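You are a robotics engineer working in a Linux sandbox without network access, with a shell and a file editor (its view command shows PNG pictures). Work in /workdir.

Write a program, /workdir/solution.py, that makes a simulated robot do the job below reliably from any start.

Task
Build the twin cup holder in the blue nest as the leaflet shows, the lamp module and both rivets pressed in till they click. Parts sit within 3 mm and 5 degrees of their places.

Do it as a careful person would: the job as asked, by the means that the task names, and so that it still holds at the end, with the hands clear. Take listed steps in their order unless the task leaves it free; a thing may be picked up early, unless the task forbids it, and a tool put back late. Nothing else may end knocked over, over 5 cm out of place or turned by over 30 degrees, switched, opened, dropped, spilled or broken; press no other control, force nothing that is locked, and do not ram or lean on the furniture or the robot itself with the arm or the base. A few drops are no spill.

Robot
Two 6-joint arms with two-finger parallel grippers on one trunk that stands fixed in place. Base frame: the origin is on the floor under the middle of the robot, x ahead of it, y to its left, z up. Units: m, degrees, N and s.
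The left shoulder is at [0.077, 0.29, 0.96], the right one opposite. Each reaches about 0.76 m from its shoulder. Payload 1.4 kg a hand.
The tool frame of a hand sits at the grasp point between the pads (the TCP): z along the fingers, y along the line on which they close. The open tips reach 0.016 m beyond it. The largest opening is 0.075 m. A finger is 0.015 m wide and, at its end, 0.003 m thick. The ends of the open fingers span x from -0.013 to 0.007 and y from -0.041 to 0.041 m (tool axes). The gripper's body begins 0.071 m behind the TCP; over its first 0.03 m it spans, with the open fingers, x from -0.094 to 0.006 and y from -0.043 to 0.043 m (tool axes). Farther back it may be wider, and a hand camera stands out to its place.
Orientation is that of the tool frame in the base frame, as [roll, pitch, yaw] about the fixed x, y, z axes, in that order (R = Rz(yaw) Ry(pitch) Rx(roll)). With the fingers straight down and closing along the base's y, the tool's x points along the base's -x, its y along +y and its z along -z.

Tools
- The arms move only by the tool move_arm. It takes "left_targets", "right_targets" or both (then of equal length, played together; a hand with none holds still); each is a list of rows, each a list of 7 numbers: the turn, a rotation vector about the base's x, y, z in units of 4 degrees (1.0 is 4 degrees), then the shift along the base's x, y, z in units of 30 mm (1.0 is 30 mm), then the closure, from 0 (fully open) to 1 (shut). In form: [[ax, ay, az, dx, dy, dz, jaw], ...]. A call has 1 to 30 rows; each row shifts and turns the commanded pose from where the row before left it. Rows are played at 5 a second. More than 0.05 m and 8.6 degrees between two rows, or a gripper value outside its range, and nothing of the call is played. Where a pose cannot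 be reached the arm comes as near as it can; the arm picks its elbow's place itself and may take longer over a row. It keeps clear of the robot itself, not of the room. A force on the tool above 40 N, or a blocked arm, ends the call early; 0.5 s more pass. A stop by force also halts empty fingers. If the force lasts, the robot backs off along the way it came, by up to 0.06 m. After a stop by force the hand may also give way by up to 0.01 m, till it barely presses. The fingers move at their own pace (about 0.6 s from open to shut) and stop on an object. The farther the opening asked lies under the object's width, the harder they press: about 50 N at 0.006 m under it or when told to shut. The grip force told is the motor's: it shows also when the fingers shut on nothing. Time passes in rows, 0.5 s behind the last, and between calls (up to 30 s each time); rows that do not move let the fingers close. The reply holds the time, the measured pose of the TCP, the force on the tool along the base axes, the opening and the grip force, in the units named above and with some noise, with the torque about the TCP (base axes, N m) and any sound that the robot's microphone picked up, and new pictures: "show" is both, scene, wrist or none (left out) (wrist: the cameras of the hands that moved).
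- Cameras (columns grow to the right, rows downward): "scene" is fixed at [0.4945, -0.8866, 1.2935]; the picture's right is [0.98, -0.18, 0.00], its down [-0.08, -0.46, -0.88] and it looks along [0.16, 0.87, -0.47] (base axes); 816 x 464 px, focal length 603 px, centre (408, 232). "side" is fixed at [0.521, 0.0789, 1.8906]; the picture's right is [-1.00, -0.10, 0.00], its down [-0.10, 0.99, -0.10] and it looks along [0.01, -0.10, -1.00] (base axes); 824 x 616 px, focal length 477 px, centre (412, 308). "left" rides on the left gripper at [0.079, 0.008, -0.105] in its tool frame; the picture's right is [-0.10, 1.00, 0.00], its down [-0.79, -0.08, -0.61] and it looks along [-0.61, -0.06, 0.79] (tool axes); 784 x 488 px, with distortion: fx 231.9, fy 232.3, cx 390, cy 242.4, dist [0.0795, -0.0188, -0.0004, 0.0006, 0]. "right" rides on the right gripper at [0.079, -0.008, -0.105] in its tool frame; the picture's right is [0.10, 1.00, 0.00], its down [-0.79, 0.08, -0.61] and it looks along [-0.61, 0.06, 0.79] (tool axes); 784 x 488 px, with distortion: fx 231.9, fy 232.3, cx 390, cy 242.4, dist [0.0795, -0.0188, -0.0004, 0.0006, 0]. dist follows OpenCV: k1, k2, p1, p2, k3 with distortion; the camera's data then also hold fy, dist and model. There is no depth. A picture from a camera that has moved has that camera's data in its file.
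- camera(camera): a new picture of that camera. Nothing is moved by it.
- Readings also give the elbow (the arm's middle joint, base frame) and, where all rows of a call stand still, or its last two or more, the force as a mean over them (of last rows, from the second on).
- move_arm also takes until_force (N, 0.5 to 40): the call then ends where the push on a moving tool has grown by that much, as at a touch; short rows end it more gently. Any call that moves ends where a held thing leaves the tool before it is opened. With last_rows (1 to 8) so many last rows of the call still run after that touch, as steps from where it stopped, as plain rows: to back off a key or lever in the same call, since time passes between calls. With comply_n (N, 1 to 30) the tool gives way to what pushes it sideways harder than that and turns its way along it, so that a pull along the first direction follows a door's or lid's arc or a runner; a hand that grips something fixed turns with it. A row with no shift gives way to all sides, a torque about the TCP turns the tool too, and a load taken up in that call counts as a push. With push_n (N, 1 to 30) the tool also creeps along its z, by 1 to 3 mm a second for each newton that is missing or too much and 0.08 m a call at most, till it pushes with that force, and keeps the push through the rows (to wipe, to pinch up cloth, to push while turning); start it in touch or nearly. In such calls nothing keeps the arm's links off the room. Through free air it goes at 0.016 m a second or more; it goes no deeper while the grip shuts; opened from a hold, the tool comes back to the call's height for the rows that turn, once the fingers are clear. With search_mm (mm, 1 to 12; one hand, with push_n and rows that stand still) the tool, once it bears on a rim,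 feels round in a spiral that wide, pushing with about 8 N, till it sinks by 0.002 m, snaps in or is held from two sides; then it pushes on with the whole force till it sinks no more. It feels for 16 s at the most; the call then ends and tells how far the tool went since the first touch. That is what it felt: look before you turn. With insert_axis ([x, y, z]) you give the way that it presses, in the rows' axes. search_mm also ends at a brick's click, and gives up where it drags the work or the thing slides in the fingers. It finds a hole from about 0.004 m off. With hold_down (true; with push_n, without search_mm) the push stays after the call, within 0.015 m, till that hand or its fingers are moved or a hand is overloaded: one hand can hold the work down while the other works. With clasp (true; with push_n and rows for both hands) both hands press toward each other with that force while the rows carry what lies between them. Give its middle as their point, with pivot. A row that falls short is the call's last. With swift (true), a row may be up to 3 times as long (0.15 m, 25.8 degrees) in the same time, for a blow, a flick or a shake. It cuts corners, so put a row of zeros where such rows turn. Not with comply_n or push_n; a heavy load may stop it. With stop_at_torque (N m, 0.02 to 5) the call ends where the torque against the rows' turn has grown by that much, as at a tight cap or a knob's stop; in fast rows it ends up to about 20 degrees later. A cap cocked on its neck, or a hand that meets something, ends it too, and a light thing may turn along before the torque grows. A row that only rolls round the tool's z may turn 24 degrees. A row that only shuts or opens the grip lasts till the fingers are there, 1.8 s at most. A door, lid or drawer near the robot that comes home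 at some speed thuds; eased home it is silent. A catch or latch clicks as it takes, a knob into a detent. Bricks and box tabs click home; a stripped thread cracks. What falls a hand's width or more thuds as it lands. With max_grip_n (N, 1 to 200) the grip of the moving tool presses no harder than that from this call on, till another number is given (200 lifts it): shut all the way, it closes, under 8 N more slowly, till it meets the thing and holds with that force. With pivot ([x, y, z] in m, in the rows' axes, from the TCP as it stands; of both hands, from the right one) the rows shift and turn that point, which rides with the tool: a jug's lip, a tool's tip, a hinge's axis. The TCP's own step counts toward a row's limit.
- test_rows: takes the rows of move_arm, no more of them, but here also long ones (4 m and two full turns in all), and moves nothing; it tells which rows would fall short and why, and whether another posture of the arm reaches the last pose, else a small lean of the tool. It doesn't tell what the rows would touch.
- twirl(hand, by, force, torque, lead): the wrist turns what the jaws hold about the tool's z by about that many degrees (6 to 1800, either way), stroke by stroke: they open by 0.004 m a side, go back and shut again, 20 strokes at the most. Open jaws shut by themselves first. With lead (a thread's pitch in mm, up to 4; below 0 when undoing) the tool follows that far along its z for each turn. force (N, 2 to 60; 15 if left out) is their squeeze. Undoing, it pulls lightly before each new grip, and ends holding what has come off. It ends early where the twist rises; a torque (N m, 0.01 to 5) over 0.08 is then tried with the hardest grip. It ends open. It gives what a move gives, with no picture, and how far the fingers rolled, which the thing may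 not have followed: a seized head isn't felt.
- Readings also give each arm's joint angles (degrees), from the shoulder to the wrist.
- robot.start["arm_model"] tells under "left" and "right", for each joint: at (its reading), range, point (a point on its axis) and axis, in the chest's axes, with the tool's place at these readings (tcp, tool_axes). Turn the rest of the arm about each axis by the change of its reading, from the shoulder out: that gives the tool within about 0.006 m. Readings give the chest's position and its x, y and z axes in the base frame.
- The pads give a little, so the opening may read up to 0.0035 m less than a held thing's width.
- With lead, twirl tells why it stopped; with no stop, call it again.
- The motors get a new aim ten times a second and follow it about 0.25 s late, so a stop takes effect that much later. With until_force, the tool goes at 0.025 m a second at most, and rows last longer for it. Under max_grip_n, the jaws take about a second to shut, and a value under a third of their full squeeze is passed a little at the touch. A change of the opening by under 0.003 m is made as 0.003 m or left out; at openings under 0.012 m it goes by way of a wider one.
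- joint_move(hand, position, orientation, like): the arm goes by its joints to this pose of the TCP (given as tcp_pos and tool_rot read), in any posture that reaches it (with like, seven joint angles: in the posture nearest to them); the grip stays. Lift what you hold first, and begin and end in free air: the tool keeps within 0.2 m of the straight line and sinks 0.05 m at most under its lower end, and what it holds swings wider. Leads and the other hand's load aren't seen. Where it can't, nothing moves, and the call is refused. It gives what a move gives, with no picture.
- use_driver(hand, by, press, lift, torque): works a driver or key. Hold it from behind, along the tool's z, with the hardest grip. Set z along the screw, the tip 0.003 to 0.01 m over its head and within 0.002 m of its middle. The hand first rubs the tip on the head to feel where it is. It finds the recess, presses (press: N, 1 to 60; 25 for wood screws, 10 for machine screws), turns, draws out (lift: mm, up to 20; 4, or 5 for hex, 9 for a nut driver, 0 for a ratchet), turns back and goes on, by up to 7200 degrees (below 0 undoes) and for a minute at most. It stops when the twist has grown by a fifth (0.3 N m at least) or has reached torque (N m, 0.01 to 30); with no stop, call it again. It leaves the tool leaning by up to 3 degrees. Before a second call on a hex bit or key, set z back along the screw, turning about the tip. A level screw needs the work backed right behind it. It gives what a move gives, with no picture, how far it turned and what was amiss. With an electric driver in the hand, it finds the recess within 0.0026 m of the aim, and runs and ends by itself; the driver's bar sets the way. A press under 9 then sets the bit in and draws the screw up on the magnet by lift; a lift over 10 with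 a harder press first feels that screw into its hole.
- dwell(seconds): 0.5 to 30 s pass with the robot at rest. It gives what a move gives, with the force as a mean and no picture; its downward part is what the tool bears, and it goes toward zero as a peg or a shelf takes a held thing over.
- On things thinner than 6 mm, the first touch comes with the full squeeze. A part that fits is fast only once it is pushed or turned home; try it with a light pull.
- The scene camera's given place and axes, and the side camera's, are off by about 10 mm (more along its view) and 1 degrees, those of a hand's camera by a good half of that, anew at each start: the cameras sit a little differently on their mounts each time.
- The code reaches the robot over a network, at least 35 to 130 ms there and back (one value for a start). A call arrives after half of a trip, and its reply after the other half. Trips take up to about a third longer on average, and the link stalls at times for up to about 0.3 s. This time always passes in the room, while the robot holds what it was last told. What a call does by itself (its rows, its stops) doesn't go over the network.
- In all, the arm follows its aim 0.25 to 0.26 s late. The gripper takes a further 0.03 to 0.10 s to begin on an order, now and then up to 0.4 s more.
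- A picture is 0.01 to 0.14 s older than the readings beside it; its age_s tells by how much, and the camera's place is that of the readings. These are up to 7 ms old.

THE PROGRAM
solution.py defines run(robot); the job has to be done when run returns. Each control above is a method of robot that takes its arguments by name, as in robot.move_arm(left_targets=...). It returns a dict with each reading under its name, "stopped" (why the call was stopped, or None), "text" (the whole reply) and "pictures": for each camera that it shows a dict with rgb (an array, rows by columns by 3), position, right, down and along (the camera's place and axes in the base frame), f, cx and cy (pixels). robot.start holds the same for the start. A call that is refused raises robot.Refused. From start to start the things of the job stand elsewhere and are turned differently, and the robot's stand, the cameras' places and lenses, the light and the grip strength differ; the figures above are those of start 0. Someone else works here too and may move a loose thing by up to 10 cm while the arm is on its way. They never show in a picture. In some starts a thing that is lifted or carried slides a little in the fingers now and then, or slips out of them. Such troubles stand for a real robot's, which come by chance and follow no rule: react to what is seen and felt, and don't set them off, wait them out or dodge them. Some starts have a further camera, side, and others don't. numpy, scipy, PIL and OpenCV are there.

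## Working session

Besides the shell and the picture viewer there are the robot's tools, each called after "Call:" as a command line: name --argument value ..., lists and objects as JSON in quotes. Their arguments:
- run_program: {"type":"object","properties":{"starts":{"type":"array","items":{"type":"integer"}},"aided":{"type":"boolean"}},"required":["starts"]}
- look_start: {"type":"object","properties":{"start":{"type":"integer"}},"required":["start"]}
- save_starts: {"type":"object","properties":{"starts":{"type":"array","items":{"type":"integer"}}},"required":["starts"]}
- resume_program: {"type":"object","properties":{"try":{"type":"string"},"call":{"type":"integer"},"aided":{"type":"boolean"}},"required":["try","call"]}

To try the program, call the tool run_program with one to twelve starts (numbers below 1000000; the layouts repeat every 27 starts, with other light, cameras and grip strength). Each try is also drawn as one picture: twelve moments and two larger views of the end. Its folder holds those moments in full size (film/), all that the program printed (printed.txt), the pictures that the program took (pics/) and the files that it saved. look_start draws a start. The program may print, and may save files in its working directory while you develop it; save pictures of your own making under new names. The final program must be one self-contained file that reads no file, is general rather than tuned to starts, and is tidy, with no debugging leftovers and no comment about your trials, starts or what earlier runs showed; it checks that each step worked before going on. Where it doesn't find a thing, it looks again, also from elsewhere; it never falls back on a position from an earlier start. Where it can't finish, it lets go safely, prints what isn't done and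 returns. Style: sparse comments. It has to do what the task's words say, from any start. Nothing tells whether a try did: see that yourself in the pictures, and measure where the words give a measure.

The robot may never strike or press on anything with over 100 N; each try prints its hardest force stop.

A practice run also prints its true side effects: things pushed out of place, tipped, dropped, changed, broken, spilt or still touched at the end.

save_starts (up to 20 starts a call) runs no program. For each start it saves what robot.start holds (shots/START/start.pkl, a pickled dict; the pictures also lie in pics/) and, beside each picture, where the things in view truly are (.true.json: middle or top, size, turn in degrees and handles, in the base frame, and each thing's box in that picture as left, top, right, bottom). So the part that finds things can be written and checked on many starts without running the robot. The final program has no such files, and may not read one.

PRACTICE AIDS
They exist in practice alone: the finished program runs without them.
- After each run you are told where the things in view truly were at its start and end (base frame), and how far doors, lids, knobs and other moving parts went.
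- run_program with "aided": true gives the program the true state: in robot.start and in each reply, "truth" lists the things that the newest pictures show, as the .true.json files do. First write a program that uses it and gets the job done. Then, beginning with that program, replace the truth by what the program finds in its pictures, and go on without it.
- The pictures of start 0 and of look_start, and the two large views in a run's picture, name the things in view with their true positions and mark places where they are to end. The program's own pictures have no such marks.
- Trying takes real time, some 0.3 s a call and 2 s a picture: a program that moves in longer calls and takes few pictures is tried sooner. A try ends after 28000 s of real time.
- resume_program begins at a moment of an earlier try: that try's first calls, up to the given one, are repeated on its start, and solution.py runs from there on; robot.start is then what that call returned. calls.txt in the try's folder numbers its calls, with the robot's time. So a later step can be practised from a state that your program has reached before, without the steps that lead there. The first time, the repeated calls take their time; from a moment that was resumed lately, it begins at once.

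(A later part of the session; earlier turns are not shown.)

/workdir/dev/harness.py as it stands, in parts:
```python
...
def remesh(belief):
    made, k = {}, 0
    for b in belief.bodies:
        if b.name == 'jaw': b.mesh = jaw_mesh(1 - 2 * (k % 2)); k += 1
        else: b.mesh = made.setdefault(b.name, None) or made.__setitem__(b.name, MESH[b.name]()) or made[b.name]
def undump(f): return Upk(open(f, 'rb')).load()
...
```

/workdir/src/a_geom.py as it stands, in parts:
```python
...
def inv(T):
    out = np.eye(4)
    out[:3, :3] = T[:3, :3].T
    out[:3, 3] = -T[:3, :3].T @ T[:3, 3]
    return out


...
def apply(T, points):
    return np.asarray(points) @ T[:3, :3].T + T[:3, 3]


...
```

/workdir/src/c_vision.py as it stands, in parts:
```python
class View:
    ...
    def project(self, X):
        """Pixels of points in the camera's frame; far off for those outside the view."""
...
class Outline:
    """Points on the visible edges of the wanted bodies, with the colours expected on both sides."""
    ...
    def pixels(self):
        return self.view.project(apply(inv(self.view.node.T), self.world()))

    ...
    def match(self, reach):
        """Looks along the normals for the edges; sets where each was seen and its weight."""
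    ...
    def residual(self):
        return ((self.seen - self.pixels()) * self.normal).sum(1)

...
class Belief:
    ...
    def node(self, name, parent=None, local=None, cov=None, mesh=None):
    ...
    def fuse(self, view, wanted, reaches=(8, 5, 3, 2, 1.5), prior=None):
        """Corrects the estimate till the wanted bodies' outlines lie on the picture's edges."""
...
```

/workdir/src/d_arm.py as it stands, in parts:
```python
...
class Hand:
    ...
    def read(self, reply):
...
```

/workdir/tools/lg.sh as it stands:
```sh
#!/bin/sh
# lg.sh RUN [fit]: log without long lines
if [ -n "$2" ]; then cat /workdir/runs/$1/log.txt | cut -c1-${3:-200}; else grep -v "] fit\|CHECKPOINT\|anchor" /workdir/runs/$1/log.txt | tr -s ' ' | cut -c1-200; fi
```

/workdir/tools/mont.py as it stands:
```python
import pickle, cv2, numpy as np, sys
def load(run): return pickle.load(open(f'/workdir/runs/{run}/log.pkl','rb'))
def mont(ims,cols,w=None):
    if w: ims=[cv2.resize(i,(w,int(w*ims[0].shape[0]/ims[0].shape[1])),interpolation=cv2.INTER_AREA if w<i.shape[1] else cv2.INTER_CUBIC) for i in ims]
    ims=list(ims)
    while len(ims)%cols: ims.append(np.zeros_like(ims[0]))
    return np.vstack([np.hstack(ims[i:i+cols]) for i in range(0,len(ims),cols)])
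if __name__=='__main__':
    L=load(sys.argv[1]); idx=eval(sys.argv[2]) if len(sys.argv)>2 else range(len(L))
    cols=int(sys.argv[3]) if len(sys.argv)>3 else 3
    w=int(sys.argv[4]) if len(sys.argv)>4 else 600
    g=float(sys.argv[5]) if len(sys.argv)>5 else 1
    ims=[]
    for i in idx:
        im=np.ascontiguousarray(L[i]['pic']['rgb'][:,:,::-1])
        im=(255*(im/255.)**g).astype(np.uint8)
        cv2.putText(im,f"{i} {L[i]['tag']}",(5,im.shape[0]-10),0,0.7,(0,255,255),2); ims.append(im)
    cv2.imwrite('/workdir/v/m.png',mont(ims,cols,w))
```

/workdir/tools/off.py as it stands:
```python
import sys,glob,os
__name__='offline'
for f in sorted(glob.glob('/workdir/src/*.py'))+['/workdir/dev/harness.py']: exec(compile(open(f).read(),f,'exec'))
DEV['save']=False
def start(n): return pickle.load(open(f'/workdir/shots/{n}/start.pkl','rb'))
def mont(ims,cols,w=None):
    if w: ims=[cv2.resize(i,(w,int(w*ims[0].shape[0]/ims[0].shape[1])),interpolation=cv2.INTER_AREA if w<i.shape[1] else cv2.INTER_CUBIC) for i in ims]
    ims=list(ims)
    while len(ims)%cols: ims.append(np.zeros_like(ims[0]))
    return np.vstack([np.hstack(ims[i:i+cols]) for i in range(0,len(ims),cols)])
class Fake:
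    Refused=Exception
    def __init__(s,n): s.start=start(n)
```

```bash
cd /workdir; tools/lg.sh 022_start3 | awk '/INSTALL finger/{n++} n>=3' | cut -c1-170; echo; tools/lg.sh 022_start14 | awk '/INSTALL finger/{n++} n>=3' | cut -c1-170 | head -40
```

```text
[100 233s] INSTALL finger left 2.0252508561451346 (0, 0, 36, 0, 20) 16.0 0.0 0.0
[102 238s] fetch miss 27.842903532144167 [ 0.24 0.8 0.26 -0.58 0.46 0.4 ]
[103 241s] fetch miss 0.6073844079446395 [ 0.24 0.82 0.2 -0.55 0.49 0.5 ]
[104 243s] at part [-0.52 -0.69 -1.14 0. -0.1 0.18]
[105 244s] gap 18.8
[107 253s] place miss 22.62 [-22.6 -1.07 10.44 -0.52 4.88 0.22] [ 0.22 -1.81 0.11 -0. 0.45 0.41] grip [ 4.05 0.2 1.87 -0.03 -10.23 0.05]
[108 257s] place miss 10.39 [-10.57 -0.96 45.63 0.18 0.27 0.1 ] [ 0.23 -0.97 0.11 0.25 0.53 0.21] grip [ 4.23 0.19 1.74 -0.04 -10.19 0.12]
[109 260s] place miss 31.77 [-31.81 -0.61 19.26 -0.45 5.26 0.21] [ 0.34 -0.35 -0.9 1.33 0.54 0.35] grip [ 4.33 0.21 1.62 0.06 -10.23 0.15]
[110 264s] place miss 31.31 [-31.31 -1.91 15.04 -0.47 5.67 -0.04] [ 0.35 1.27 -2.04 2.83 0.54 0.26] grip [ 4.35 0.25 1.32 0.17 -10.28 0.18]
[111 267s] place miss 37.06 [-36.97 -2.38 12.61 -0.14 7.08 -0.33] [ 0.27 1.76 -3.02 3.4 0.42 0.32] grip [ 4.4 0.27 1.23 0.22 -10.17 0.22]
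[112 270s] place miss 40.68 [-40.63 -1.94 7.17 -0.52 8.21 -0. ] [ 0.29 1.41 -4.57 4.2 0.44 0.39] grip [ 4.38 0.28 1.08 0.27 -9.86 0.26]
[113 272s] place miss 55.52 [-55.29 -0.16 -19.09 -0.85 14.74 0.08] [ 0.52 4.6 -5. 5. 0.42 0.62] grip [ 4.57 0.22 0.17 0.44 -7.06 0.23]
[114 275s] plunged [-44.57 -0.62 -19.06 0.27 10.37 -0.09]
[115 276s] seen [-45.75 -0.64 -18.14 0.34 10.4 -0.16]
[117 280s] RESULT finger [-45.36 -0.32 -18.08 0.73 10.52 -0.29] 77.59101904124239 0.17604063137434361
[117 280s] LOST finger
[120 286s] seek finger (np.float64(65.10382878079784), np.float64(0.3722340277858842)) [16.9 -2.53 -0. 0.09 0.01 11.09]
[122 291s] seek finger (np.float64(15.607328782303167), np.float64(0.38005338723238324)) [ 25.54 -106.47 0.02 0.04 0.01 -3.13]
[124 296s] seek finger (np.float64(5.607431324924788), np.float64(0.6051742162400756)) [-26.01 -38.91 -0.01 0.04 -0.01 1.79]
[124 296s] INSTALL finger left 54.06080076855452 (0, 0, 36, 0, 20) 16.0 0.0 0.0
[124 296s] GIVEUP GiveUp('a finger lies where it cannot be taken')

[84 214s] INSTALL finger left 3.033970714539921 (0, 0, 36, 0, 20) 22.0 0.0 0.0
[86 220s] fetch miss 27.318719183265234 [ 0.32 0.65 0.49 -0.68 0.61 0.6 ]
[87 222s] fetch miss 1.988744889210407 [ 0.37 0.51 0.37 -0.51 0.56 0.45]
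[88 224s] at part [-1.68 -0.26 -1.41 0.08 -0.19 -0.11]
[89 225s] gap 18.599999999999998
[91 235s] place miss 0.94 [ 0.52 -0.11 39.29 0.33 -0.71 -0.26] [ 0.28 0.63 0.84 -0.82 0.57 0.49] grip [-0.45 0.08 -0.26 -0.24 -1.7 0.19]
[92 238s] place miss 1.24 [-1.03 0.79 37.8 0.08 -0.15 0.15] [ 0.32 0.61 0.83 -0.85 0.55 0.47] grip [-0.43 0.06 -0.34 -0.29 -2. 0.23]
[93 240s] place miss 0.46 [-0.55 0.06 37.54 -0.07 -0.19 -0.01] [ 0.35 0.66 0.62 -0.68 0.6 0.49] grip [-0.38 0.04 -0.39 -0.32 -2.13 0.26]
[94 242s] plunged [ 1.06 -0.33 0.7 -0.07 -0.5 -0.01]
[95 243s] seen [ 7.57 -0.28 -2.54 0.07 -14.68 -0.05]
[97 248s] RESULT finger [ 7.11 -0. -2.82 -0.22 -15.27 -0.14] 61.571908238174025 0.45034894165129274
[97 248s] INSTALL finger left 7.125 (0, 0, 36, 0, 20) 25.0 0.0 0.0
[99 253s] fetch miss 33.04716978306747 [ 0.26 0.72 0.51 -0.72 0.58 0.44]
[100 256s] fetch miss 1.4845806087731175 [ 0.27 0.75 0.57 -0.69 0.57 0.46]
[101 258s] at part [-0.01 -0.17 -0.01 0. 0.1 -0.06]
[102 259s] gap 26.2
[102 259s] LOST finger
[105 265s] seek finger (np.float64(42.830386764677584), np.float64(0.4756681290179514)) [4.54 1.5 0.01 0.01 0.01 2.18]
[107 270s] seek finger (np.float64(28.96860365224596), np.float64(0.5051108951750319)) [5.04 0.67 0. 0.02 0.01 1.51]
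[107 270s] INSTALL finger left 7.127040428066761 (0, 0, 36, 0, 20) 25.0 0.0 0.0
[109 278s] fetch miss 30.14867504662952 [ 0.25 0.57 0.45 -0.55 0.56 0.56]
[110 281s] fetch miss 1.7768258898743043 [ 0.25 0.72 0.36 -0.35 0.53 0.4 ]
[111 283s] at part [-1.11 -0.4 -0.92 -0.3 -0.02 -0.31]
[112 284s] gap 26.2
[112 284s] LOST finger
[115 290s] seek finger (np.float64(44.26176990659855), np.float64(0.5063656857989659)) [-1.3 1.39 0.01 0.03 0.05 -0.14]
[115 290s] INSTALL finger left 7.125 (0, 0, 36, 0, 20) 25.0 0.0 0.0
[117 297s] LOST finger
[120 303s] seek finger (np.float64(48.52864707239919), np.float64(0.5525243345441095)) [-0.06 -0.12 0. 0.03 0.01 -1.62]
[120 303s] INSTALL finger left 7.125 (0, 0, 36, 0, 20) 25.0 0.0 0.0
[122 310s] LOST finger
[125 316s] seek finger (np.float64(46.30731748510323), np.float64(0.5082035917921601)) [ 0.17 0.04 0.01 0.05 0.01 -1.82]
[125 316s] INSTALL finger left 7.125 (0, 0, 36, 0, 20) 25.0 0.0 0.0
[127 323s] LOST finger
[130 329s] seek finger (np.float64(46.17077912668777), np.float64(0.5371804415300558)) [-0.24 -0. 0. 0.05 0.01 1.59]
[130 329s] INSTALL finger left 7.125 (0, 0, 36, 0, 20) 25.0 0.0 0.0
[132 336s] LOST finger
[135 342s] seek finger (np.float64(47.41896067437985), np.float64(0.5369816438013938)) [ 1.44 0.15 0. 0.06 0.04 -1.42]
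[135 342s] INSTALL finger left 7.125 (0, 0, 36, 0, 20) 25.0 0.0 0.0
[137 350s] LOST finger
```

```bash
cd /workdir && tools/lg.sh 022_start14 fit 150 | grep -E "^\[(8[6-9]|9[0-7]) " | grep fit | sed 's/housing.*finger/.. finger/' | cut -c1-120; cat tools/fm.py; echo; tools/lg.sh 022_start3 fit 150 | grep -E "^\[(10[5-8]) " | grep fit | cut -c1-120
```

```text
[86 220s] fit 89 0.3s tray:363/0.82/2.3 ring:171/0.92/2.2 rivet:22/0.74/2.4 finger:78/0.75/2.0
[87 222s] fit 90 0.1s tray:327/0.85/1.2 ring:148/0.87/1.0 rivet:24/0.72/1.1 finger:90/0.53/0.9
[90 232s] fit 91 0.1s finger:120/0.59/1.3
[90 232s] fit 92 0.5s nest:67/0.01/2.2 mat:57/0.16/2.2 finger:32/0.09/2.2 finger:68/0.00/2.1 housing:650/0.08/2.1 mat:49
[90 232s] fit 93 0.4s nest:80/0.63/1.1 mat:51/0.90/1.3 finger:77/0.89/2.2 finger:78/0.79/0.6 housing:892/0.84/1.0 mat:45
[91 235s] fit 94 0.1s finger:108/0.61/0.5
[91 235s] fit 95 0.3s nest:75/0.27/0.8 mat:46/0.93/0.8 finger:73/0.81/0.9 finger:89/0.73/0.7 housing:882/0.84/0.8 mat:48
[92 238s] fit 96 0.1s finger:107/0.59/0.2
[92 238s] fit 97 0.3s nest:77/0.29/0.4 mat:48/0.91/0.4 finger:79/0.82/0.3 finger:89/0.72/0.3 housing:895/0.84/0.4 mat:50
[93 240s] fit 98 0.0s finger:107/0.59/0.1
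[93 240s] fit 99 0.2s nest:77/0.28/0.3 mat:49/0.90/0.3 finger:79/0.76/0.3 finger:89/0.72/0.3 housing:909/0.83/0.3 mat:50
[95 243s] fit 100 0.1s finger:69/0.30/0.1
[95 243s] fit 101 0.1s finger:78/0.35/13.6
[95 243s] fit 102 0.1s finger:79/0.34/17.9
[95 243s] fit 103 0.1s finger:70/0.49/9.0
[95 243s] fit 104 0.3s nest:93/0.29/0.2 mat:65/0.86/0.2 finger:113/0.72/0.2 finger:108/0.74/0.2 housing:1010/0.82/0.2 ma
[97 248s] fit 105 0.4s nest:82/0.29/1.1 mat:43/0.87/1.1 finger:79/0.75/1.0 finger:90/0.71/1.1 finger:61/0.45/1.1 housing
# fm.py RUN "[fit numbers]" cols width [x0,y0,x1,y1]
import sys,cv2,glob,numpy as np
sys.path.insert(0,'/workdir/tools')
from mont import mont
run=glob.glob(f'/workdir/runs/{sys.argv[1]}*')[0];ims=[]
for n in eval(sys.argv[2]):
    im=cv2.imread(f'{run}/fit/{n:03d}.jpg')
    if len(sys.argv)>5: x0,y0,x1,y1=eval(sys.argv[5]);im=im[2*y0:2*y1,2*x0:2*x1].copy()
    cv2.putText(im,str(n),(5,28),0,1,(0,255,255),2);ims.append(im)
cv2.imwrite('/workdir/v/m.png',mont(ims,int(sys.argv[3]),int(sys.argv[4])))

[106 250s] fit 78 0.1s finger:111/0.49/0.3
[106 250s] fit 79 0.1s finger:116/0.48/4.3
[106 250s] fit 80 0.1s finger:105/0.61/6.6
[106 250s] fit 81 0.4s nest:76/0.95/2.2 mat:35/0.86/2.0 finger:70/0.80/1.6 finger:87/0.72/2.5 housing:820/0.83/2.1 mat:5
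[107 253s] fit 82 0.1s finger:102/0.61/0.5
[107 253s] fit 83 0.3s nest:176/0.00/0.3 mat:12/0.17/0.3 finger:63/0.08/0.3 finger:61/0.18/0.3 housing:857/0.07/0.3 mat:
[107 253s] fit 84 0.3s nest:153/0.89/4.7 mat:32/0.48/3.7 finger:92/0.76/2.9 finger:82/0.30/2.9 housing:1016/0.79/4.2 mat
[108 257s] fit 85 0.1s finger:100/0.55/0.3
[108 257s] fit 86 0.4s nest:117/0.00/0.8 mat:57/0.16/0.8 finger:71/0.02/0.8 finger:67/0.08/0.8 housing:736/0.09/0.8 mat:
[108 257s] fit 87 0.4s nest:129/0.84/1.4 mat:39/0.36/1.0 finger:76/0.70/1.2 finger:75/0.66/1.1 housing:918/0.80/1.2 mat:
```

```bash
cd /workdir && python3 - <<'E'
import sys,cv2,numpy as np
sys.path.insert(0,'tools')
from mont import mont
ims=[]
for run,ns in (('022_start14',[98,100,103]),('022_start3',[78,80,82])):
    for n in ns:
        im=cv2.imread(f'runs/{run}/fit/{n:03d}.jpg')
        im=im[2*120:2*340,2*290:2*490][::-1,::-1].copy()
        cv2.putText(im,str(n),(5,28),0,1,(0,255,255),2);ims.append(im)
cv2.imwrite('v/m.png',mont(ims,3,480))
E
```

```text
(no output)
```

View /workdir/v/m.png

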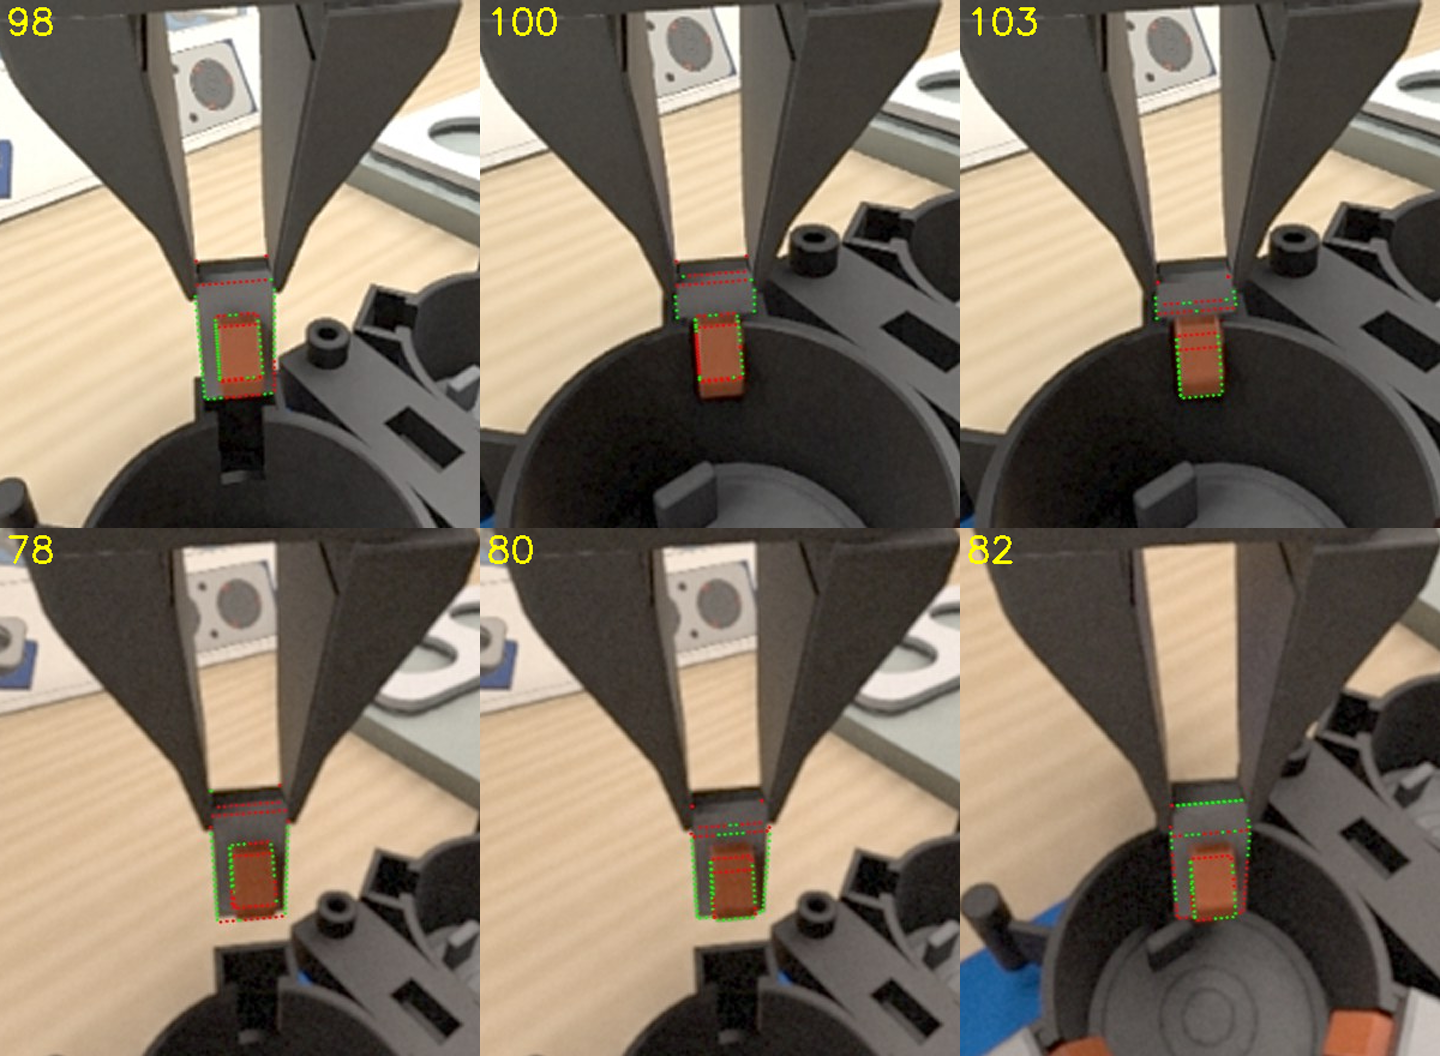

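```bash
cd /workdir && cat tools/bench.py; cat tools/dv.py; cat dev/pmodels.py | grep -n -A12 "def finger"; ls runs/022_start7 runs/022_start7/pics | head -30
```

```text
exec(open('/workdir/tools/off.py').read())
import re
def cases(run):
    d=f'/workdir/runs/{run}';pics=[p for p in sorted(glob.glob(d+'/pics/*.png')) if '/000_' not in p]
    seen=[]
    for l in open(d+'/log.txt'):
        m=re.match(r'\[(\d+) .*\] fit (\d+)',l)
        if m and m[1] not in seen:
            seen.append(m[1]);n=int(m[2])
            b,view,wanted,a,k=undump(f'{d}/fit/{n:03d}.pkl')
            if len(a)<2: continue
            remesh(b)
            view.rgb=cv2.imread(pics[len(seen)-1])[:,:,::-1].copy();view.image=cv2.GaussianBlur(view.rgb.astype(np.float32),(0,0),0.6)
            tool=view.node.parent
            held=[w for w in wanted if tool in w.lineage()];group=[w for w in wanted if w not in held]
            yield n,b,view,tool,group,held
import sys; sys.path.insert(0,'/workdir/tools')
from cam import *
import time
for f in('old/src1/a_geom.py','dev/pmodels.py','old/src1/c_vision.py'): exec(open('/workdir/'+f).read())
def camT(p):
    T=np.eye(4);u,_,v=np.linalg.svd(camR(p));T[:3,:3]=u@v;T[:3,3]=p['position'];return T
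def draw(view,outl,k=2,g=0.6,crop=None):
    im=cv2.resize(gam(np.ascontiguousarray(view.rgb[:,:,::-1]),g),None,fx=k,fy=k,interpolation=cv2.INTER_CUBIC)
    for o in outl:
        uv=o.pixels();ok=(o.quality>0.2)&(np.abs(o.residual())<1) if hasattr(o,'quality') else np.zeros(len(uv),bool)
        for (u,v),q in zip(uv,ok): cv2.circle(im,(int((u+.5)*k*16-8),int((v+.5)*k*16-8)),12 if k<3 else 20,(0,255,0) if q else (0,0,255),-1,cv2.LINE_AA,4)
    if crop: im=im[crop[1]*k:crop[3]*k,crop[0]*k:crop[2]*k]
    return im
def kit(P,side,T):
    tr=Node('tray',None,T,spread((5,5,0),(0,0,1)),tray(P));B=[tr];tr.gen=tray
    def add(gen,x,y,z=0):
        n=Node(gen.__name__,tr,place(x,y,z),None,gen(P));n.gen=gen;B.append(n)
    add(housing if side=='left' else plate,0,0)
    add(ring,-134,-24);add(rivet,-134,-110);add(mat,-134,87)
    for y in(-20,35,90): add(finger,-220,y,-10.3)
    if side=='right': add(lamp,-220,-85)
    return B
def ba(shots,P,keys,sig,reaches,verbose=True,extra=()):
    """shots: (view,bodies,wanted,camera mean). Fits cameras + params (+extra nodes)."""
    P0=dict(P);allb=list({id(b):b for s in shots for b in s[1]}.values())
    nodes=[];means=[]
    for s in shots:
        if s[3] is not None and s[0].node not in nodes: nodes.append(s[0].node);means.append(s[3])
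    for n,m in extra: nodes.append(n);means.append(m)
    nk=len(keys)
    for reach in reaches:
        gens={b.gen for b in allb if hasattr(b,'gen')};M={g:g(P) for g in gens}
        dV={g:np.zeros((nk,)+M[g].V.shape) for g in gens}
        for k,key in enumerate(keys):
            for g in gens:
                if key in g.__code__.co_names:
                    Q=dict(P);Q[key]+=.01;dV[g][k]=(g(Q).V-M[g].V)/.01
        for b in allb:
            if hasattr(b,'gen'): b.mesh=M[b.gen]
        D=[];outs=[]
        for v,B,W,mean in shots:
            o=Outline(v,B,W,gap=2.5);o.match(reach);outs.append(o)
            c=v.node.T;X=o.world()
            push=np.einsum("ni,nij->nj",o.normal,v.slope(apply(inv(c),X)))@c[:3,:3].T
            Jp=np.zeros((len(X),nk))
            for bi,b in enumerate(W):
                if not hasattr(b,'gen'): continue
                m=o.body==bi;a_,b_,t=o.source[m].T;d=dV[b.gen][:,a_.astype(int)]*(1-t)[:,None]+dV[b.gen][:,b_.astype(int)]*t[:,None]
                Jp[m]=np.einsum('knj,nj->nk',d,push[m]@b.T[:3,:3])
            rel=[i for i,n in enumerate(nodes) if v.node.rides_on(n) or any(b.rides_on(n) for b in W)]
            idx=np.r_[np.arange(nk),*[nk+6*i+np.arange(6) for i in rel]]
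            D.append((idx,np.c_[Jp,o.jacobian([nodes[i] for i in rel])],o.residual(),o.quality*o.trust))
        n=nk+6*len(nodes);H0=np.zeros((n,n));e0=np.zeros(n)
        H0[:nk,:nk]=np.eye(nk)/sig**2;e0[:nk]=[P[k]-P0[k] for k in keys]
        for i,(nd,m) in enumerate(zip(nodes,means)):
            s=slice(nk+6*i,nk+6*i+6);H0[s,s]=np.linalg.inv(nd.cov);e0[s]=twist(inv(m)@nd.local)
        x=np.zeros(n)
        for it in range(6):
            H=H0.copy();g=-H0@e0
            for idx,J,r,q in D:
                w=q/(1+((r-J@x[idx])/(0.35*reach))**2)**(1 if reach>3 else 2)
                H[np.ix_(idx,idx)]+=J.T@(J*w[:,None]);g[idx]+=J.T@(w*r)
            x=np.linalg.solve(H,g)
        for k,key in enumerate(keys): P[key]+=x[k]
        for i,nd in enumerate(nodes): s=x[nk+6*i:nk+6*i+6];nd.local=nd.local@pose(s[:3],s[3:])
        r=np.concatenate([d[2][d[3]>.15] for d in D]);print(reach,'median',np.median(abs(r)).round(3),len(r),flush=True)
    sd=np.sqrt(np.diag(np.linalg.inv(H)))
    print(', '.join(f'{k}={P[k]:.2f}'+('?' if s>.3 else '') for k,s in zip(keys,sd)))
    return outs
33:def finger(P):
34-    g=type('G',(),P);m=Mesh();c=g.fc
35-    m.block([(-g.ft+c,g.ft-c,-g.fw+c,g.fw-c,0),(-g.ft,g.ft,-g.fw,g.fw,c),(-g.ft,g.ft,-g.fw,g.fw,g.fz-c),(-g.ft+c,g.ft-c,-g.fw+c,g.fw-c,g.fz)],GREY)
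36-    m.hull([(-x,y,z) for y in(-g.nw,g.nw) for x,z in((g.ft,g.nz0),(g.nx,g.nz1),(g.nx,g.nz2),(g.nx3,g.nz3),(g.ft,g.nz3+.01))],ORANGE)
37-    return m.done()
38-def lamp(P):
39-    g=type('G',(),P);m=Mesh();m.box(-g.lx,g.lx,-g.ly,g.ly,0,g.lz,GREEN);return m.done()
40-def ring(P):
41-    g=type('G',(),P);m=Mesh();m.lathe([(g.rr,g.rz0),(g.rr,g.rz1),(g.rri,g.rz1),(g.rri,g.rz0)],WHITE,n=48);return m.done()
42-def rivet(P):
43-    g=type('G',(),P);m=Mesh();m.lathe([(0,0),(g.vr,0),(g.vr,g.vz-g.vc),(g.vr-g.vc,g.vz),(0,g.vz)],BLACK);return m.done()
44-def mat(P):
45-    g=type('G',(),P);m=Mesh();m.lathe([(0,0),(g.mr,0),(g.mr,g.mz),(0,g.mz)],MAT,n=48);m.box(g.mx-g.mt,g.mx+g.mt,-g.mw,g.mw,g.mz,g.mh,MAT);return m.done()
runs/022_start7:
calls.txt
ck
film
film.png
fit
log.txt
pics
printed.txt
solution.py
truth.txt

runs/022_start7/pics:
000_left.json
000_left.png
000_right.json
000_right.png
000_scene.json
000_scene.png
000_side.json
000_side.png
002_left.json
002_left.png
003_right.json
003_right.png
006_left.json
006_left.png
007_right.json
007_right.png
012_right.json
```

```bash
cd /workdir && cat tools/off.py; cat > tools/b2.py <<'E'
exec(open('/workdir/tools/off.py').read())
import re
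def load(run,n):
    d=f'/workdir/runs/{run}'
    b,view,wanted,a,k=undump(f'{d}/fit/{n:03d}.pkl');remesh(b)
    f=glob.glob(f'{d}/pics/{view.call:03d}_*.png')[0]
    view.rgb=cv2.imread(f)[:,:,::-1].copy();view.image=cv2.GaussianBlur(view.rgb.astype(np.float32),(0,0),0.6)
    return b,view,wanted,a,k
def fits(run):
    "call -> list of (fit no, line)"
    out={}
    for l in open(f'/workdir/runs/{run}/log.txt'):
        m=re.match(r'\[(\d+) .*\] fit (\d+) \S+ ?(.*)',l)
        if m: out.setdefault(int(m[1]),[]).append((int(m[2]),m[3]))
    return out
def zoom(view,b,body,half=40,k=6,o=None):
    c=view.project(apply(inv(view.node.T)@body.T,body.mesh.V));x,y=((c.min(0)+c.max(0))/2).astype(int)
    im=(255*(view.rgb[:,:,::-1]/255.)**.6).astype(np.uint8)
    im=cv2.resize(cv2.getRectSubPix(im,(2*half+1,2*half+1),(float(x),float(y))),None,fx=k,fy=k,interpolation=cv2.INTER_CUBIC)
    if o is None: o=Outline(view,b.bodies,[body],gap=2);o.match(1.5)
    ok=(o.quality>0.2)&(np.abs(o.residual())<1)
    for (u,v),q in zip(o.pixels(),ok): cv2.circle(im,(int((u-x+half+.5)*k*16-8),int((v-y+half+.5)*k*16-8)),20,(0,255,0) if q else (255,0,0),-1,cv2.LINE_AA,4)
    return im[::-1,::-1].copy()
E
python3 - <<'E'
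exec(open('/workdir/tools/b2.py').read())
from mont import mont
ims=[]
for run,n in (('022_start14',105),('022_start14',104),('022_start14',90)):
    b,view,wanted,a,k=load(run,n);b.fuse(view,wanted,*a,**k)
    for w in wanted:
        if w.name=='finger': ims.append(zoom(view,b,w))
cv2.imwrite('v/m.png',mont(ims[:6],3,480))
E
```

```text
import sys,glob,os
__name__='offline'
for f in sorted(glob.glob('/workdir/src/*.py'))+['/workdir/dev/harness.py']: exec(compile(open(f).read(),f,'exec'))
DEV['save']=False
def start(n): return pickle.load(open(f'/workdir/shots/{n}/start.pkl','rb'))
def mont(ims,cols,w=None):
    if w: ims=[cv2.resize(i,(w,int(w*ims[0].shape[0]/ims[0].shape[1])),interpolation=cv2.INTER_AREA if w<i.shape[1] else cv2.INTER_CUBIC) for i in ims]
    ims=list(ims)
    while len(ims)%cols: ims.append(np.zeros_like(ims[0]))
    return np.vstack([np.hstack(ims[i:i+cols]) for i in range(0,len(ims),cols)])
class Fake:
    Refused=Exception
    def __init__(s,n): s.start=start(n)Traceback (most recent call last):
  File "<stdin>", line 2, in <module>
ModuleNotFoundError: No module named 'mont'
```

View /workdir/v/m.png

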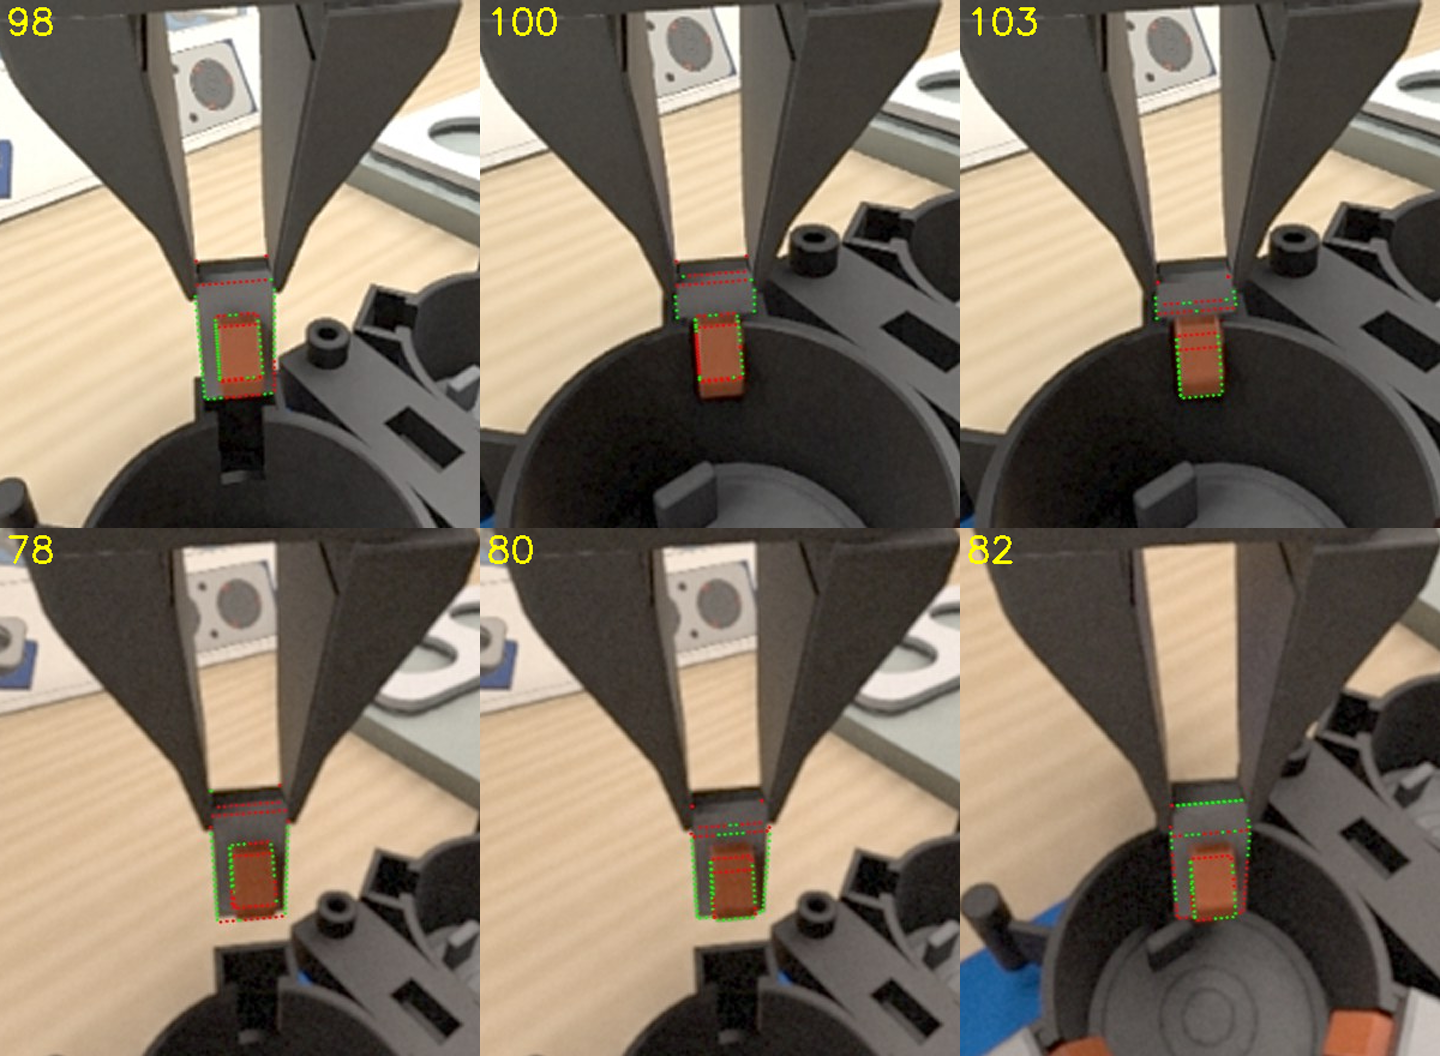

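```bash
cd /workdir && python3 - <<'E'
exec(open('/workdir/tools/b2.py').read())
ims=[]
for run,n in (('022_start14',105),('022_start14',104),('022_start14',90)):
    b,view,wanted,a,k=load(run,n);b.fuse(view,wanted,*a,**k)
    for w in wanted:
        if w.name=='finger': ims.append(zoom(view,b,w))
cv2.imwrite('v/m.png',mont(ims[:6],3,400))
E
```

```text
[0 0s] fit 1 0.4s nest:85/0.00/0.4 mat:64/0.00/0.4 finger:81/0.00/0.4 finger:88/0.04/0.4 finger:65/0.09/0.3 housing:1010/0.03/0.4 mat:50/0.06/0.4Traceback (most recent call last):
  File "<stdin>", line 4, in <module>
  File "<string>", line 6, in load
IndexError: list index out of range
```

```bash
cd /workdir && ls runs/022_start14/pics | grep png | tr '\n' ' ' | cut -c1-1500; grep -n "" runs/022_start14/calls.txt | sed -n '1,14p;93,99p' | cut -c1-120
```

```text
000_left.png 000_right.png 000_scene.png 000_side.png 002_left.png 003_right.png 006_left.png 007_right.png 011_right.png 013_right.png 025_right.png 030_left.png 031_left.png 033_left.png 037_left.png 039_left.png 040_left.png 043_left.png 045_left.png 048_left.png 050_left.png 054_left.png 056_left.png 057_left.png 060_left.png 062_left.png 066_right.png 068_right.png 071_right.png 073_right.png 075_right.png 078_right.png 081_left.png 083_left.png 088_left.png 089_left.png 091_left.png 094_left.png 096_left.png 097_left.png 102_left.png 104_left.png 105_left.png 107_left.png 110_left.png 112_left.png 113_left.png 117_left.png 118_left.png 119_left.png 121_left.png 123_left.png 125_left.png 127_left.png 129_left.png 134_left.png 137_left.png 139_left.png 140_left.png 146_left.png 148_left.png 152_left.png 154_left.png 157_left.png 160_left.png 163_left.png 166_left.png 169_left.png 171_left.png 175_left.png 177_left.png 179_left.png 
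1:1 2.4 s move_arm
2:2 3.1 s move_arm
3:3 4.8 s move_arm
4:4 8.3 s move_arm
5:5 9.1 s move_arm
6:6 10.6 s move_arm
7:7 15.9 s move_arm
8:8 16.7 s joint_move
9:9 20.9 s move_arm
10:10 23.5 s move_arm
11:11 25.2 s move_arm
12:12 26.4 s move_arm
13:13 28.0 s move_arm
14:14 29.6 s move_arm
93:93 240.4 s move_arm
94:94 242.1 s move_arm
95:95 242.9 s move_arm
96:96 245.6 s move_arm
97:97 247.8 s move_arm
98:98 249.3 s joint_move
99:99 252.7 s move_arm
```

```bash
cd /workdir && python3 - <<'E'
import re
s=open('tools/b2.py').read()
s=s.replace("f=glob.glob(f'{d}/pics/{view.call:03d}_*.png')[0]","f=[p for p in sorted(glob.glob(d+'/pics/*.png')) if '/000_' not in p][list(fits(run)).index(view.call)]")
open('tools/b2.py','w').write(s)
E
python3 - <<'E'
exec(open('/workdir/tools/b2.py').read())
ims=[]
for run,n in (('022_start14',105),('022_start14',104),('022_start14',90)):
    b,view,wanted,a,k=load(run,n);b.fuse(view,wanted,*a,**k)
    for w in wanted:
        if w.name=='finger': ims.append(zoom(view,b,w))
cv2.imwrite('v/m.png',mont(ims[:6],3,400))
E
```

```text
[0 0s] fit 1 0.5s nest:82/0.29/1.1 mat:43/0.87/1.1 finger:79/0.75/1.0 finger:90/0.71/1.1 finger:61/0.45/1.1 housing:947/0.82/1.1 mat:49/0.95/1.2
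[0 0s] fit 2 0.4s nest:93/0.29/0.2 mat:65/0.86/0.2 finger:113/0.72/0.2 finger:108/0.74/0.2 housing:1010/0.82/0.2 mat:26/0.89/0.2
[0 0s] fit 3 0.3s tray:327/0.85/1.2 ring:148/0.87/1.0 rivet:24/0.72/1.1 finger:90/0.53/0.9
```

View /workdir/v/m.png

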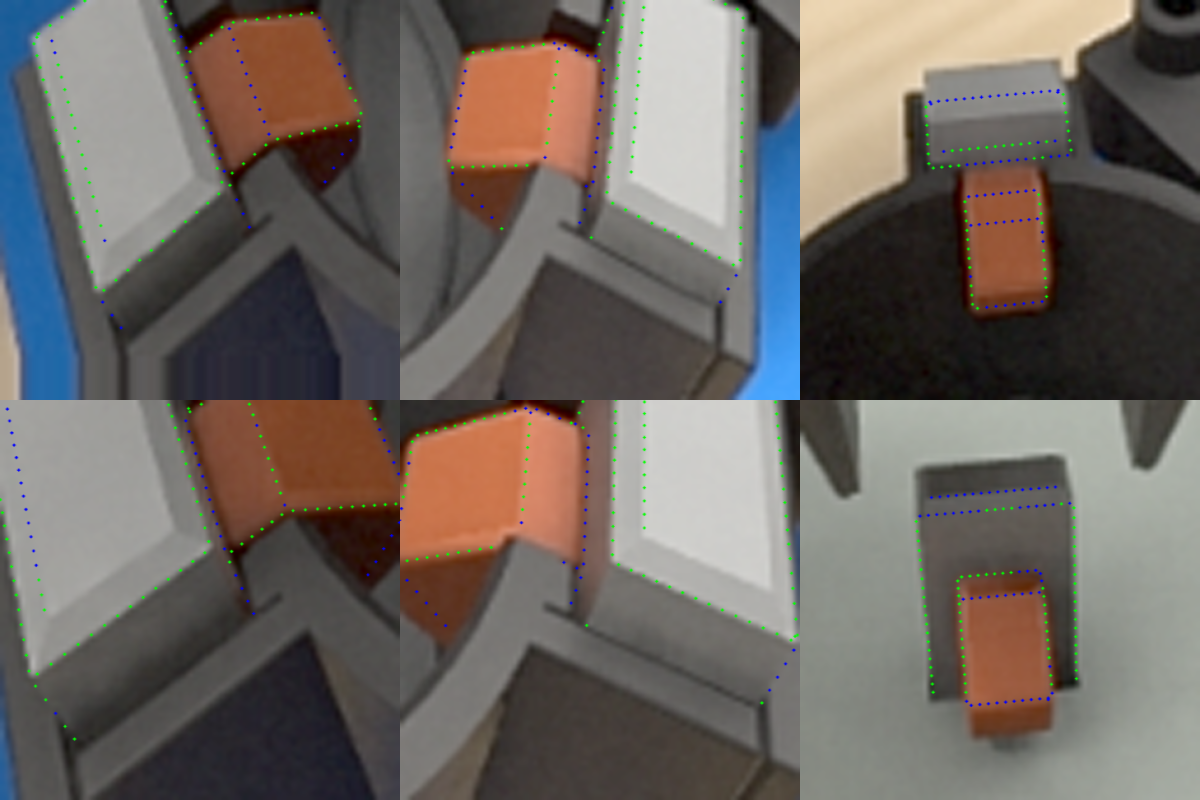

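```bash
cd /workdir && for s in 4 8 11 12 13; do echo "== $s"; tools/lg.sh 022_start$s | grep -E "INSTALL|RESULT|LOST|BLOCK|seen|TEXT|STOP" | sed 's/\([0-9]\.[0-9][0-9]\)[0-9]*/\1/g' | awk '/LOST|BLOCK/{n++} n<1' | tail -7 | cut -c1-130; done
```

```text
== 4
[24 50s] INSTALL housing left 3.99 (0, 0, 38, 0, 37) 31.0 0.0 0.0
== 8
[138 355s] seen [-0.19 -2.2 36.25 -0.5 0.16 0.17]
[144 371s] seen [-0.04 -1.55 36.55 -0.4 0.17 0.1 ]
[151 390s] seen [-1.91 -1.97 36.56 -0.61 0.25 0.04]
[158 409s] seen [ 1.29 -1.4 36.74 -0.49 0. 0.14]
[163 422s] seen [-0.01 4.71 28.04 0.75 0.19 0.33]
[168 436s] seen [-1.14 -4.42 36.79 -1.17 0.21 0.07]
[173 450s] seen [ 0.16 4.66 24.88 1.22 -0.13 0.13]
== 11
[55 128s] INSTALL finger left 1.25 (0, 0, 36, -90, 10) 10.0 0.0 0.0
[66 156s] seen [ 0.11 0.48 -0.28 0.04 -0.21 0.24]
[68 160s] RESULT finger [ 0.35 0.16 0.26 -0.27 0.19 0.37] 62.27 0.79
[68 160s] INSTALL finger left 1.25 (0, 0, 36, 90, 10) 10.0 0.0 0.0
[79 188s] seen [-0.24 -0.28 0.46 -0.33 0.19 -0. ]
[81 192s] RESULT finger [-0.17 -0.35 0.74 0.22 -0.3 0.43] 74.68 0.72
[81 192s] INSTALL finger left 2.07 (0, 0, 36, 0, 20) 16.0 0.0 0.0
== 12
[80 192s] INSTALL finger left 1.25 (0, 0, 36, 90, 10) 10.0 0.0 0.0
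[92 222s] seen [ 0.21 -0.14 0.04 0.1 -0.12 -0.02]
[94 227s] RESULT finger [ 0.39 -0.08 0.37 0.33 -0.19 0.16] 65.02 0.79
[94 227s] INSTALL finger left 1.82 (0, 0, 36, 0, 20) 13.0 0.0 0.0
[105 255s] seen [ 3.46 0.45 -4.61 -0.03 -7.36 -0.05]
[107 260s] RESULT finger [ 3.41 0.38 -4.71 -0.17 -7.94 0.15] 71.93 0.52
[107 260s] INSTALL finger left 5.91 (0, 0, 36, 0, 20) 13.0 0.0 0.0
== 13
[119 300s] INSTALL finger right 1.25 (0, 0, 36, -90, 10) 10.0 0.0 0.0
[129 327s] seen [ 0.42 0.13 1.58 0.64 -0.13 -0.21]
[131 331s] RESULT finger [ 0.72 0.9 1.32 -0.53 -0.4 -0.3 ] 68.67 0.78
[131 331s] INSTALL finger right 2.58 (0, 0, 36, 0, 20) 19.0 0.0 0.0
[142 360s] seen [ 2.58 0.36 -1.65 -0.25 -7.5 0.08]
[144 365s] RESULT finger [ 3.04 0.27 -1.1 -0.07 -6.83 -0.1 ] 66.70 0.51
[144 365s] INSTALL finger right 4.62 (0, 0, 36, 0, 20) 19.0 0.0 0.0
```

```bash
cd /workdir && tools/lg.sh 022_start7 | sed 's/\([0-9]\.[0-9][0-9]\)[0-9]*/\1/g' | grep -E "RESULT|LOST|BLOCK|TEXT|STOP|seek|nest|slide" | cut -c1-170
```

```text
[6 12s] nest right 8.97 (-5, 0, 9, 6, 25.5) 52.0 [459.39 5.9 740. 0. 0. 0. ]
[14 39s] slide [673.96 4.23 740. 0. 0. 8.44] 11 [ 0.04 1.13 0.53 -0.23 -0.67 -2.44] [-0.03 -0.87 -0. -1.09 0.04 1.43] [-0.9 -0.3 1.9]
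[15 40s] slide [641.51 7.69 740. 0. 0. 6.76] 11.25 [ 2.41 -1.5 1.36 4.38 -2.15 -0.34] [-1.08 -0.45 -0.87 -0.56 -0.09 0.73] [14.4 2. -4.1]
[16 42s] slide [606.32 11.12 740. 0. 0. 5.22] 11.24 [ 2.06 -1.36 1.36 4.19 -2.52 -0.26] [-0.2 -0.11 -0.04 -0.13 0.18 0.18] [ 5.6 -4.1 0.5]
[17 44s] slide [572.12 12.21 740. 0. 0. 3.79] 11.34 [ 2.14 -1.14 1.43 4.32 -2.16 -0.15] [-0.55 -0.04 -0.31 -0.05 0.17 0.06] [12.4 3.1 -5.7]
[18 45s] slide [538.32 13.29 740. 0. 0. 2.48] 11.47 [ 1.99 -1.24 1.78 4.46 -2.18 -0.15] [-0.13 0.06 -0.06 0.08 0.06 -0.1 ] [ 9. 1.3 -3.5]
[19 47s] slide [503.02 13.28 740. 0. 0. 1.21] 11.47 [ 1.75 -0.99 1.74 4.57 -1.98 -0.55] [-0.07 0.08 0.05 0.09 0.18 -0.12] [10.4 3. -2.7]
[20 48s] slide [468.43 10.01 740. 0. 0. 0.33] 11.49 [ 1.53 -0.83 1.5 5.92 -1.33 -0.43] [ 0.33 0.09 0.18 0.11 -0.11 -0.15] [ 9.3 4. -3.6]
[21 50s] slide [459.96 5.23 740. 0. 0. -0.21] 11.55 [ 0.68 -0.71 2.52 6.3 0.9 -1.27] [ 0.47 0.47 0.46 0.59 0.17 -0.78] [ 8.4 6.1 -2.9]
[25 58s] nest at [460.13 4.67 740. 0. 0. 0.47]
[40 99s] RESULT housing [-1.5 0.91 0.75 0.19 0.43 0.1 ] 772.61 0.87
[52 130s] RESULT mat [-0.1 0.92 -0.6 0.03 -0.29 0.4 ] 21.80 0.78
[64 160s] RESULT mat [-0.65 0.44 -0.08 -0.16 0.73 -0.36] 30.09 0.73
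[77 193s] RESULT finger [ 0.22 -0.2 -0.52 -0.58 0.02 -0.47] 51.09 0.78
[89 223s] RESULT finger [ 0.6 -0.5 0.14 0.5 -0.38 0.09] 66.30 0.76
[100 251s] RESULT finger [ 0.35 0.09 -0.24 -0.13 -1.27 0.2 ] 66.79 0.72
[115 288s] RESULT finger [ 0.12 -0.8 0.91 -0.11 0.32 -0.31] 56.49 0.80
[127 319s] RESULT finger [ 0.2 0.21 0.31 -0.79 -0.18 -0.18] 55.93 0.77
[138 345s] RESULT finger [ 0.19 0.29 -0.54 0.04 -0.61 -0.38] 61.03 0.70
[152 380s] TEXT ['heard: snap']
[156 386s] RESULT lamp [ 0.39 -0.49 0.13 0.08 -0.68 0.44] 47.54 0.89
[169 418s] RESULT ring [-0.27 -0.26 0.46 0.01 0.13 0.22] 302.72 0.90
[182 451s] RESULT ring [ 0.67 1.05 0.44 0.26 0.4 -0.22] 298.06 0.85
[194 485s] RESULT plate [ 0.55 0.15 -0.14 0.04 -0.03 -0.06] 787.70 0.91
[208 520s] TEXT ['heard: snap']
[212 526s] RESULT rivet [ 1.86 -0.32 -1.18 0.11 -0.83 -0.41] 29.74 0.89
[226 560s] TEXT ['heard: snap']
[230 566s] RESULT rivet [ 1.86 -0.13 -1.45 0.14 -0.66 -0.09] 26.93 0.85
[234 577s] slide [458.76 0.92 740. 0. 0. -0.01] 8 [-0.3 0.73 -0.65 -0.38 -0.51 -0.42] [-0. 0. 0. -0. 0. -0.] [-3.8 -3.6 1.7]
[235 578s] slide [467.27 2.73 740. 0. 0. 1.86] 10.52 [-3.79 1.72 -2.35 -8.58 3.86 -1.58] [ 1.31 0.59 2.89 1.17 3.01 -1.26] [-24.1 -6.8 10.6]
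[236 580s] slide [469.21 3.78 740. 0. 0. 3.19] 13.68 [ -4.98 2.28 -2.71 -11.72 4.45 -2.36] [ 0.6 0.78 2.58 1.59 3.72 -1.72] [-30.3 -7.3 15. ]
[237 581s] slide [470.47 4.4 740. 0. 0. 4.19] 16.89 [ -5.7 2.4 -2.7 -14.31 5.7 -2.47] [ 0.34 0.87 2.51 1.78 4.06 -1.93] [-30.8 -4.8 15.2]
[238 583s] slide [472.12 5.9 740. 0. 0. 5.53] 20.0 [ -6.22 2.48 -2.68 -16.57 7.53 -1.88] [ 0.09 0.91 2.53 1.87 4.51 -2.05] [-32.1 -3.4 18.2]
[239 584s] STOPPED stopped in row 4 (right hand): the force on the tool passed its limit at 41 N (the readings are from after the stop); the commanded pose is now the mea
[239 584s] TEXT ['stopped in row 4 (right hand): the force on the tool passed its limit at 41 N (the readings are from after the stop); the commanded pose is now the meas
[242 590s] nest at [473.64 2.21 740. 0. 0. 3.79]
[246 604s] slide [473.53 2.17 740. 0. 0. 3.76] 8 [-0.4 0.7 -0.7 -0.13 -0.46 -0.33] [-0. 0. 0. -0. 0. -0.] [-3.5 -2.5 2.1]
[247 606s] STOPPED stopped in row 5 (right hand): the force on the tool passed its limit at 40 N (the readings are from after the stop); the commanded pose is now the mea
[247 606s] TEXT ['stopped in row 5 (right hand): the force on the tool passed its limit at 40 N (the readings are from after the stop); the commanded pose is now the meas
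[250 612s] nest at [476.43 2.51 740. 0. 0. 4.52]
[254 625s] slide [476.35 2.45 740. 0. 0. 4.5 ] 8 [-0.72 1.13 -1.08 -0.94 -0.06 -0.05] [-0. 0. 0. -0. -0. -0.] [-6.4 -4.1 4.6]
[255 627s] slide [480.42 3.02 740. 0. 0. 6.02] 10.94 [ -4.08 2.95 -2.83 -10.2 3.58 -1.02] [-1.98 0.7 -0.21 1.65 3.7 -1.75] [-27.4 -8.4 15. ]
[256 628s] slide [482.01 3.73 740. 0. 0. 6.71] 14.10 [ -4.86 3.11 -2.89 -12.98 4.85 -2. ] [-2.04 0.63 0.08 1.46 4.3 -1.59] [-28.8 -5.8 19.2]
[257 630s] STOPPED stopped in row 5 (right hand): the force on the tool passed its limit at 40 N (the readings are from after the stop); the commanded pose is now the mea
[257 630s] TEXT ['stopped in row 5 (right hand): the force on the tool passed its limit at 40 N (the readings are from after the stop); the commanded pose is now the meas
[260 636s] nest at [480.42 3.35 740. 0. 0. 5.69]
[264 650s] slide [480.36 3.29 740. 0. 0. 5.67] 8 [-0.35 0.76 -0.75 0.14 -0.24 -0.18] [-0. 0. 0. -0. -0. -0.] [-4.4 -3.8 2.1]
[265 652s] STOPPED stopped in row 5 (right hand): the force on the tool passed its limit at 40 N (the readings are from after the stop); the commanded pose is now the mea
[265 652s] TEXT ['stopped in row 5 (right hand): the force on the tool passed its limit at 40 N (the readings are from after the stop); the commanded pose is now the meas
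[268 658s] nest at [485.32 3.86 740. 0. 0. 6.61]
```

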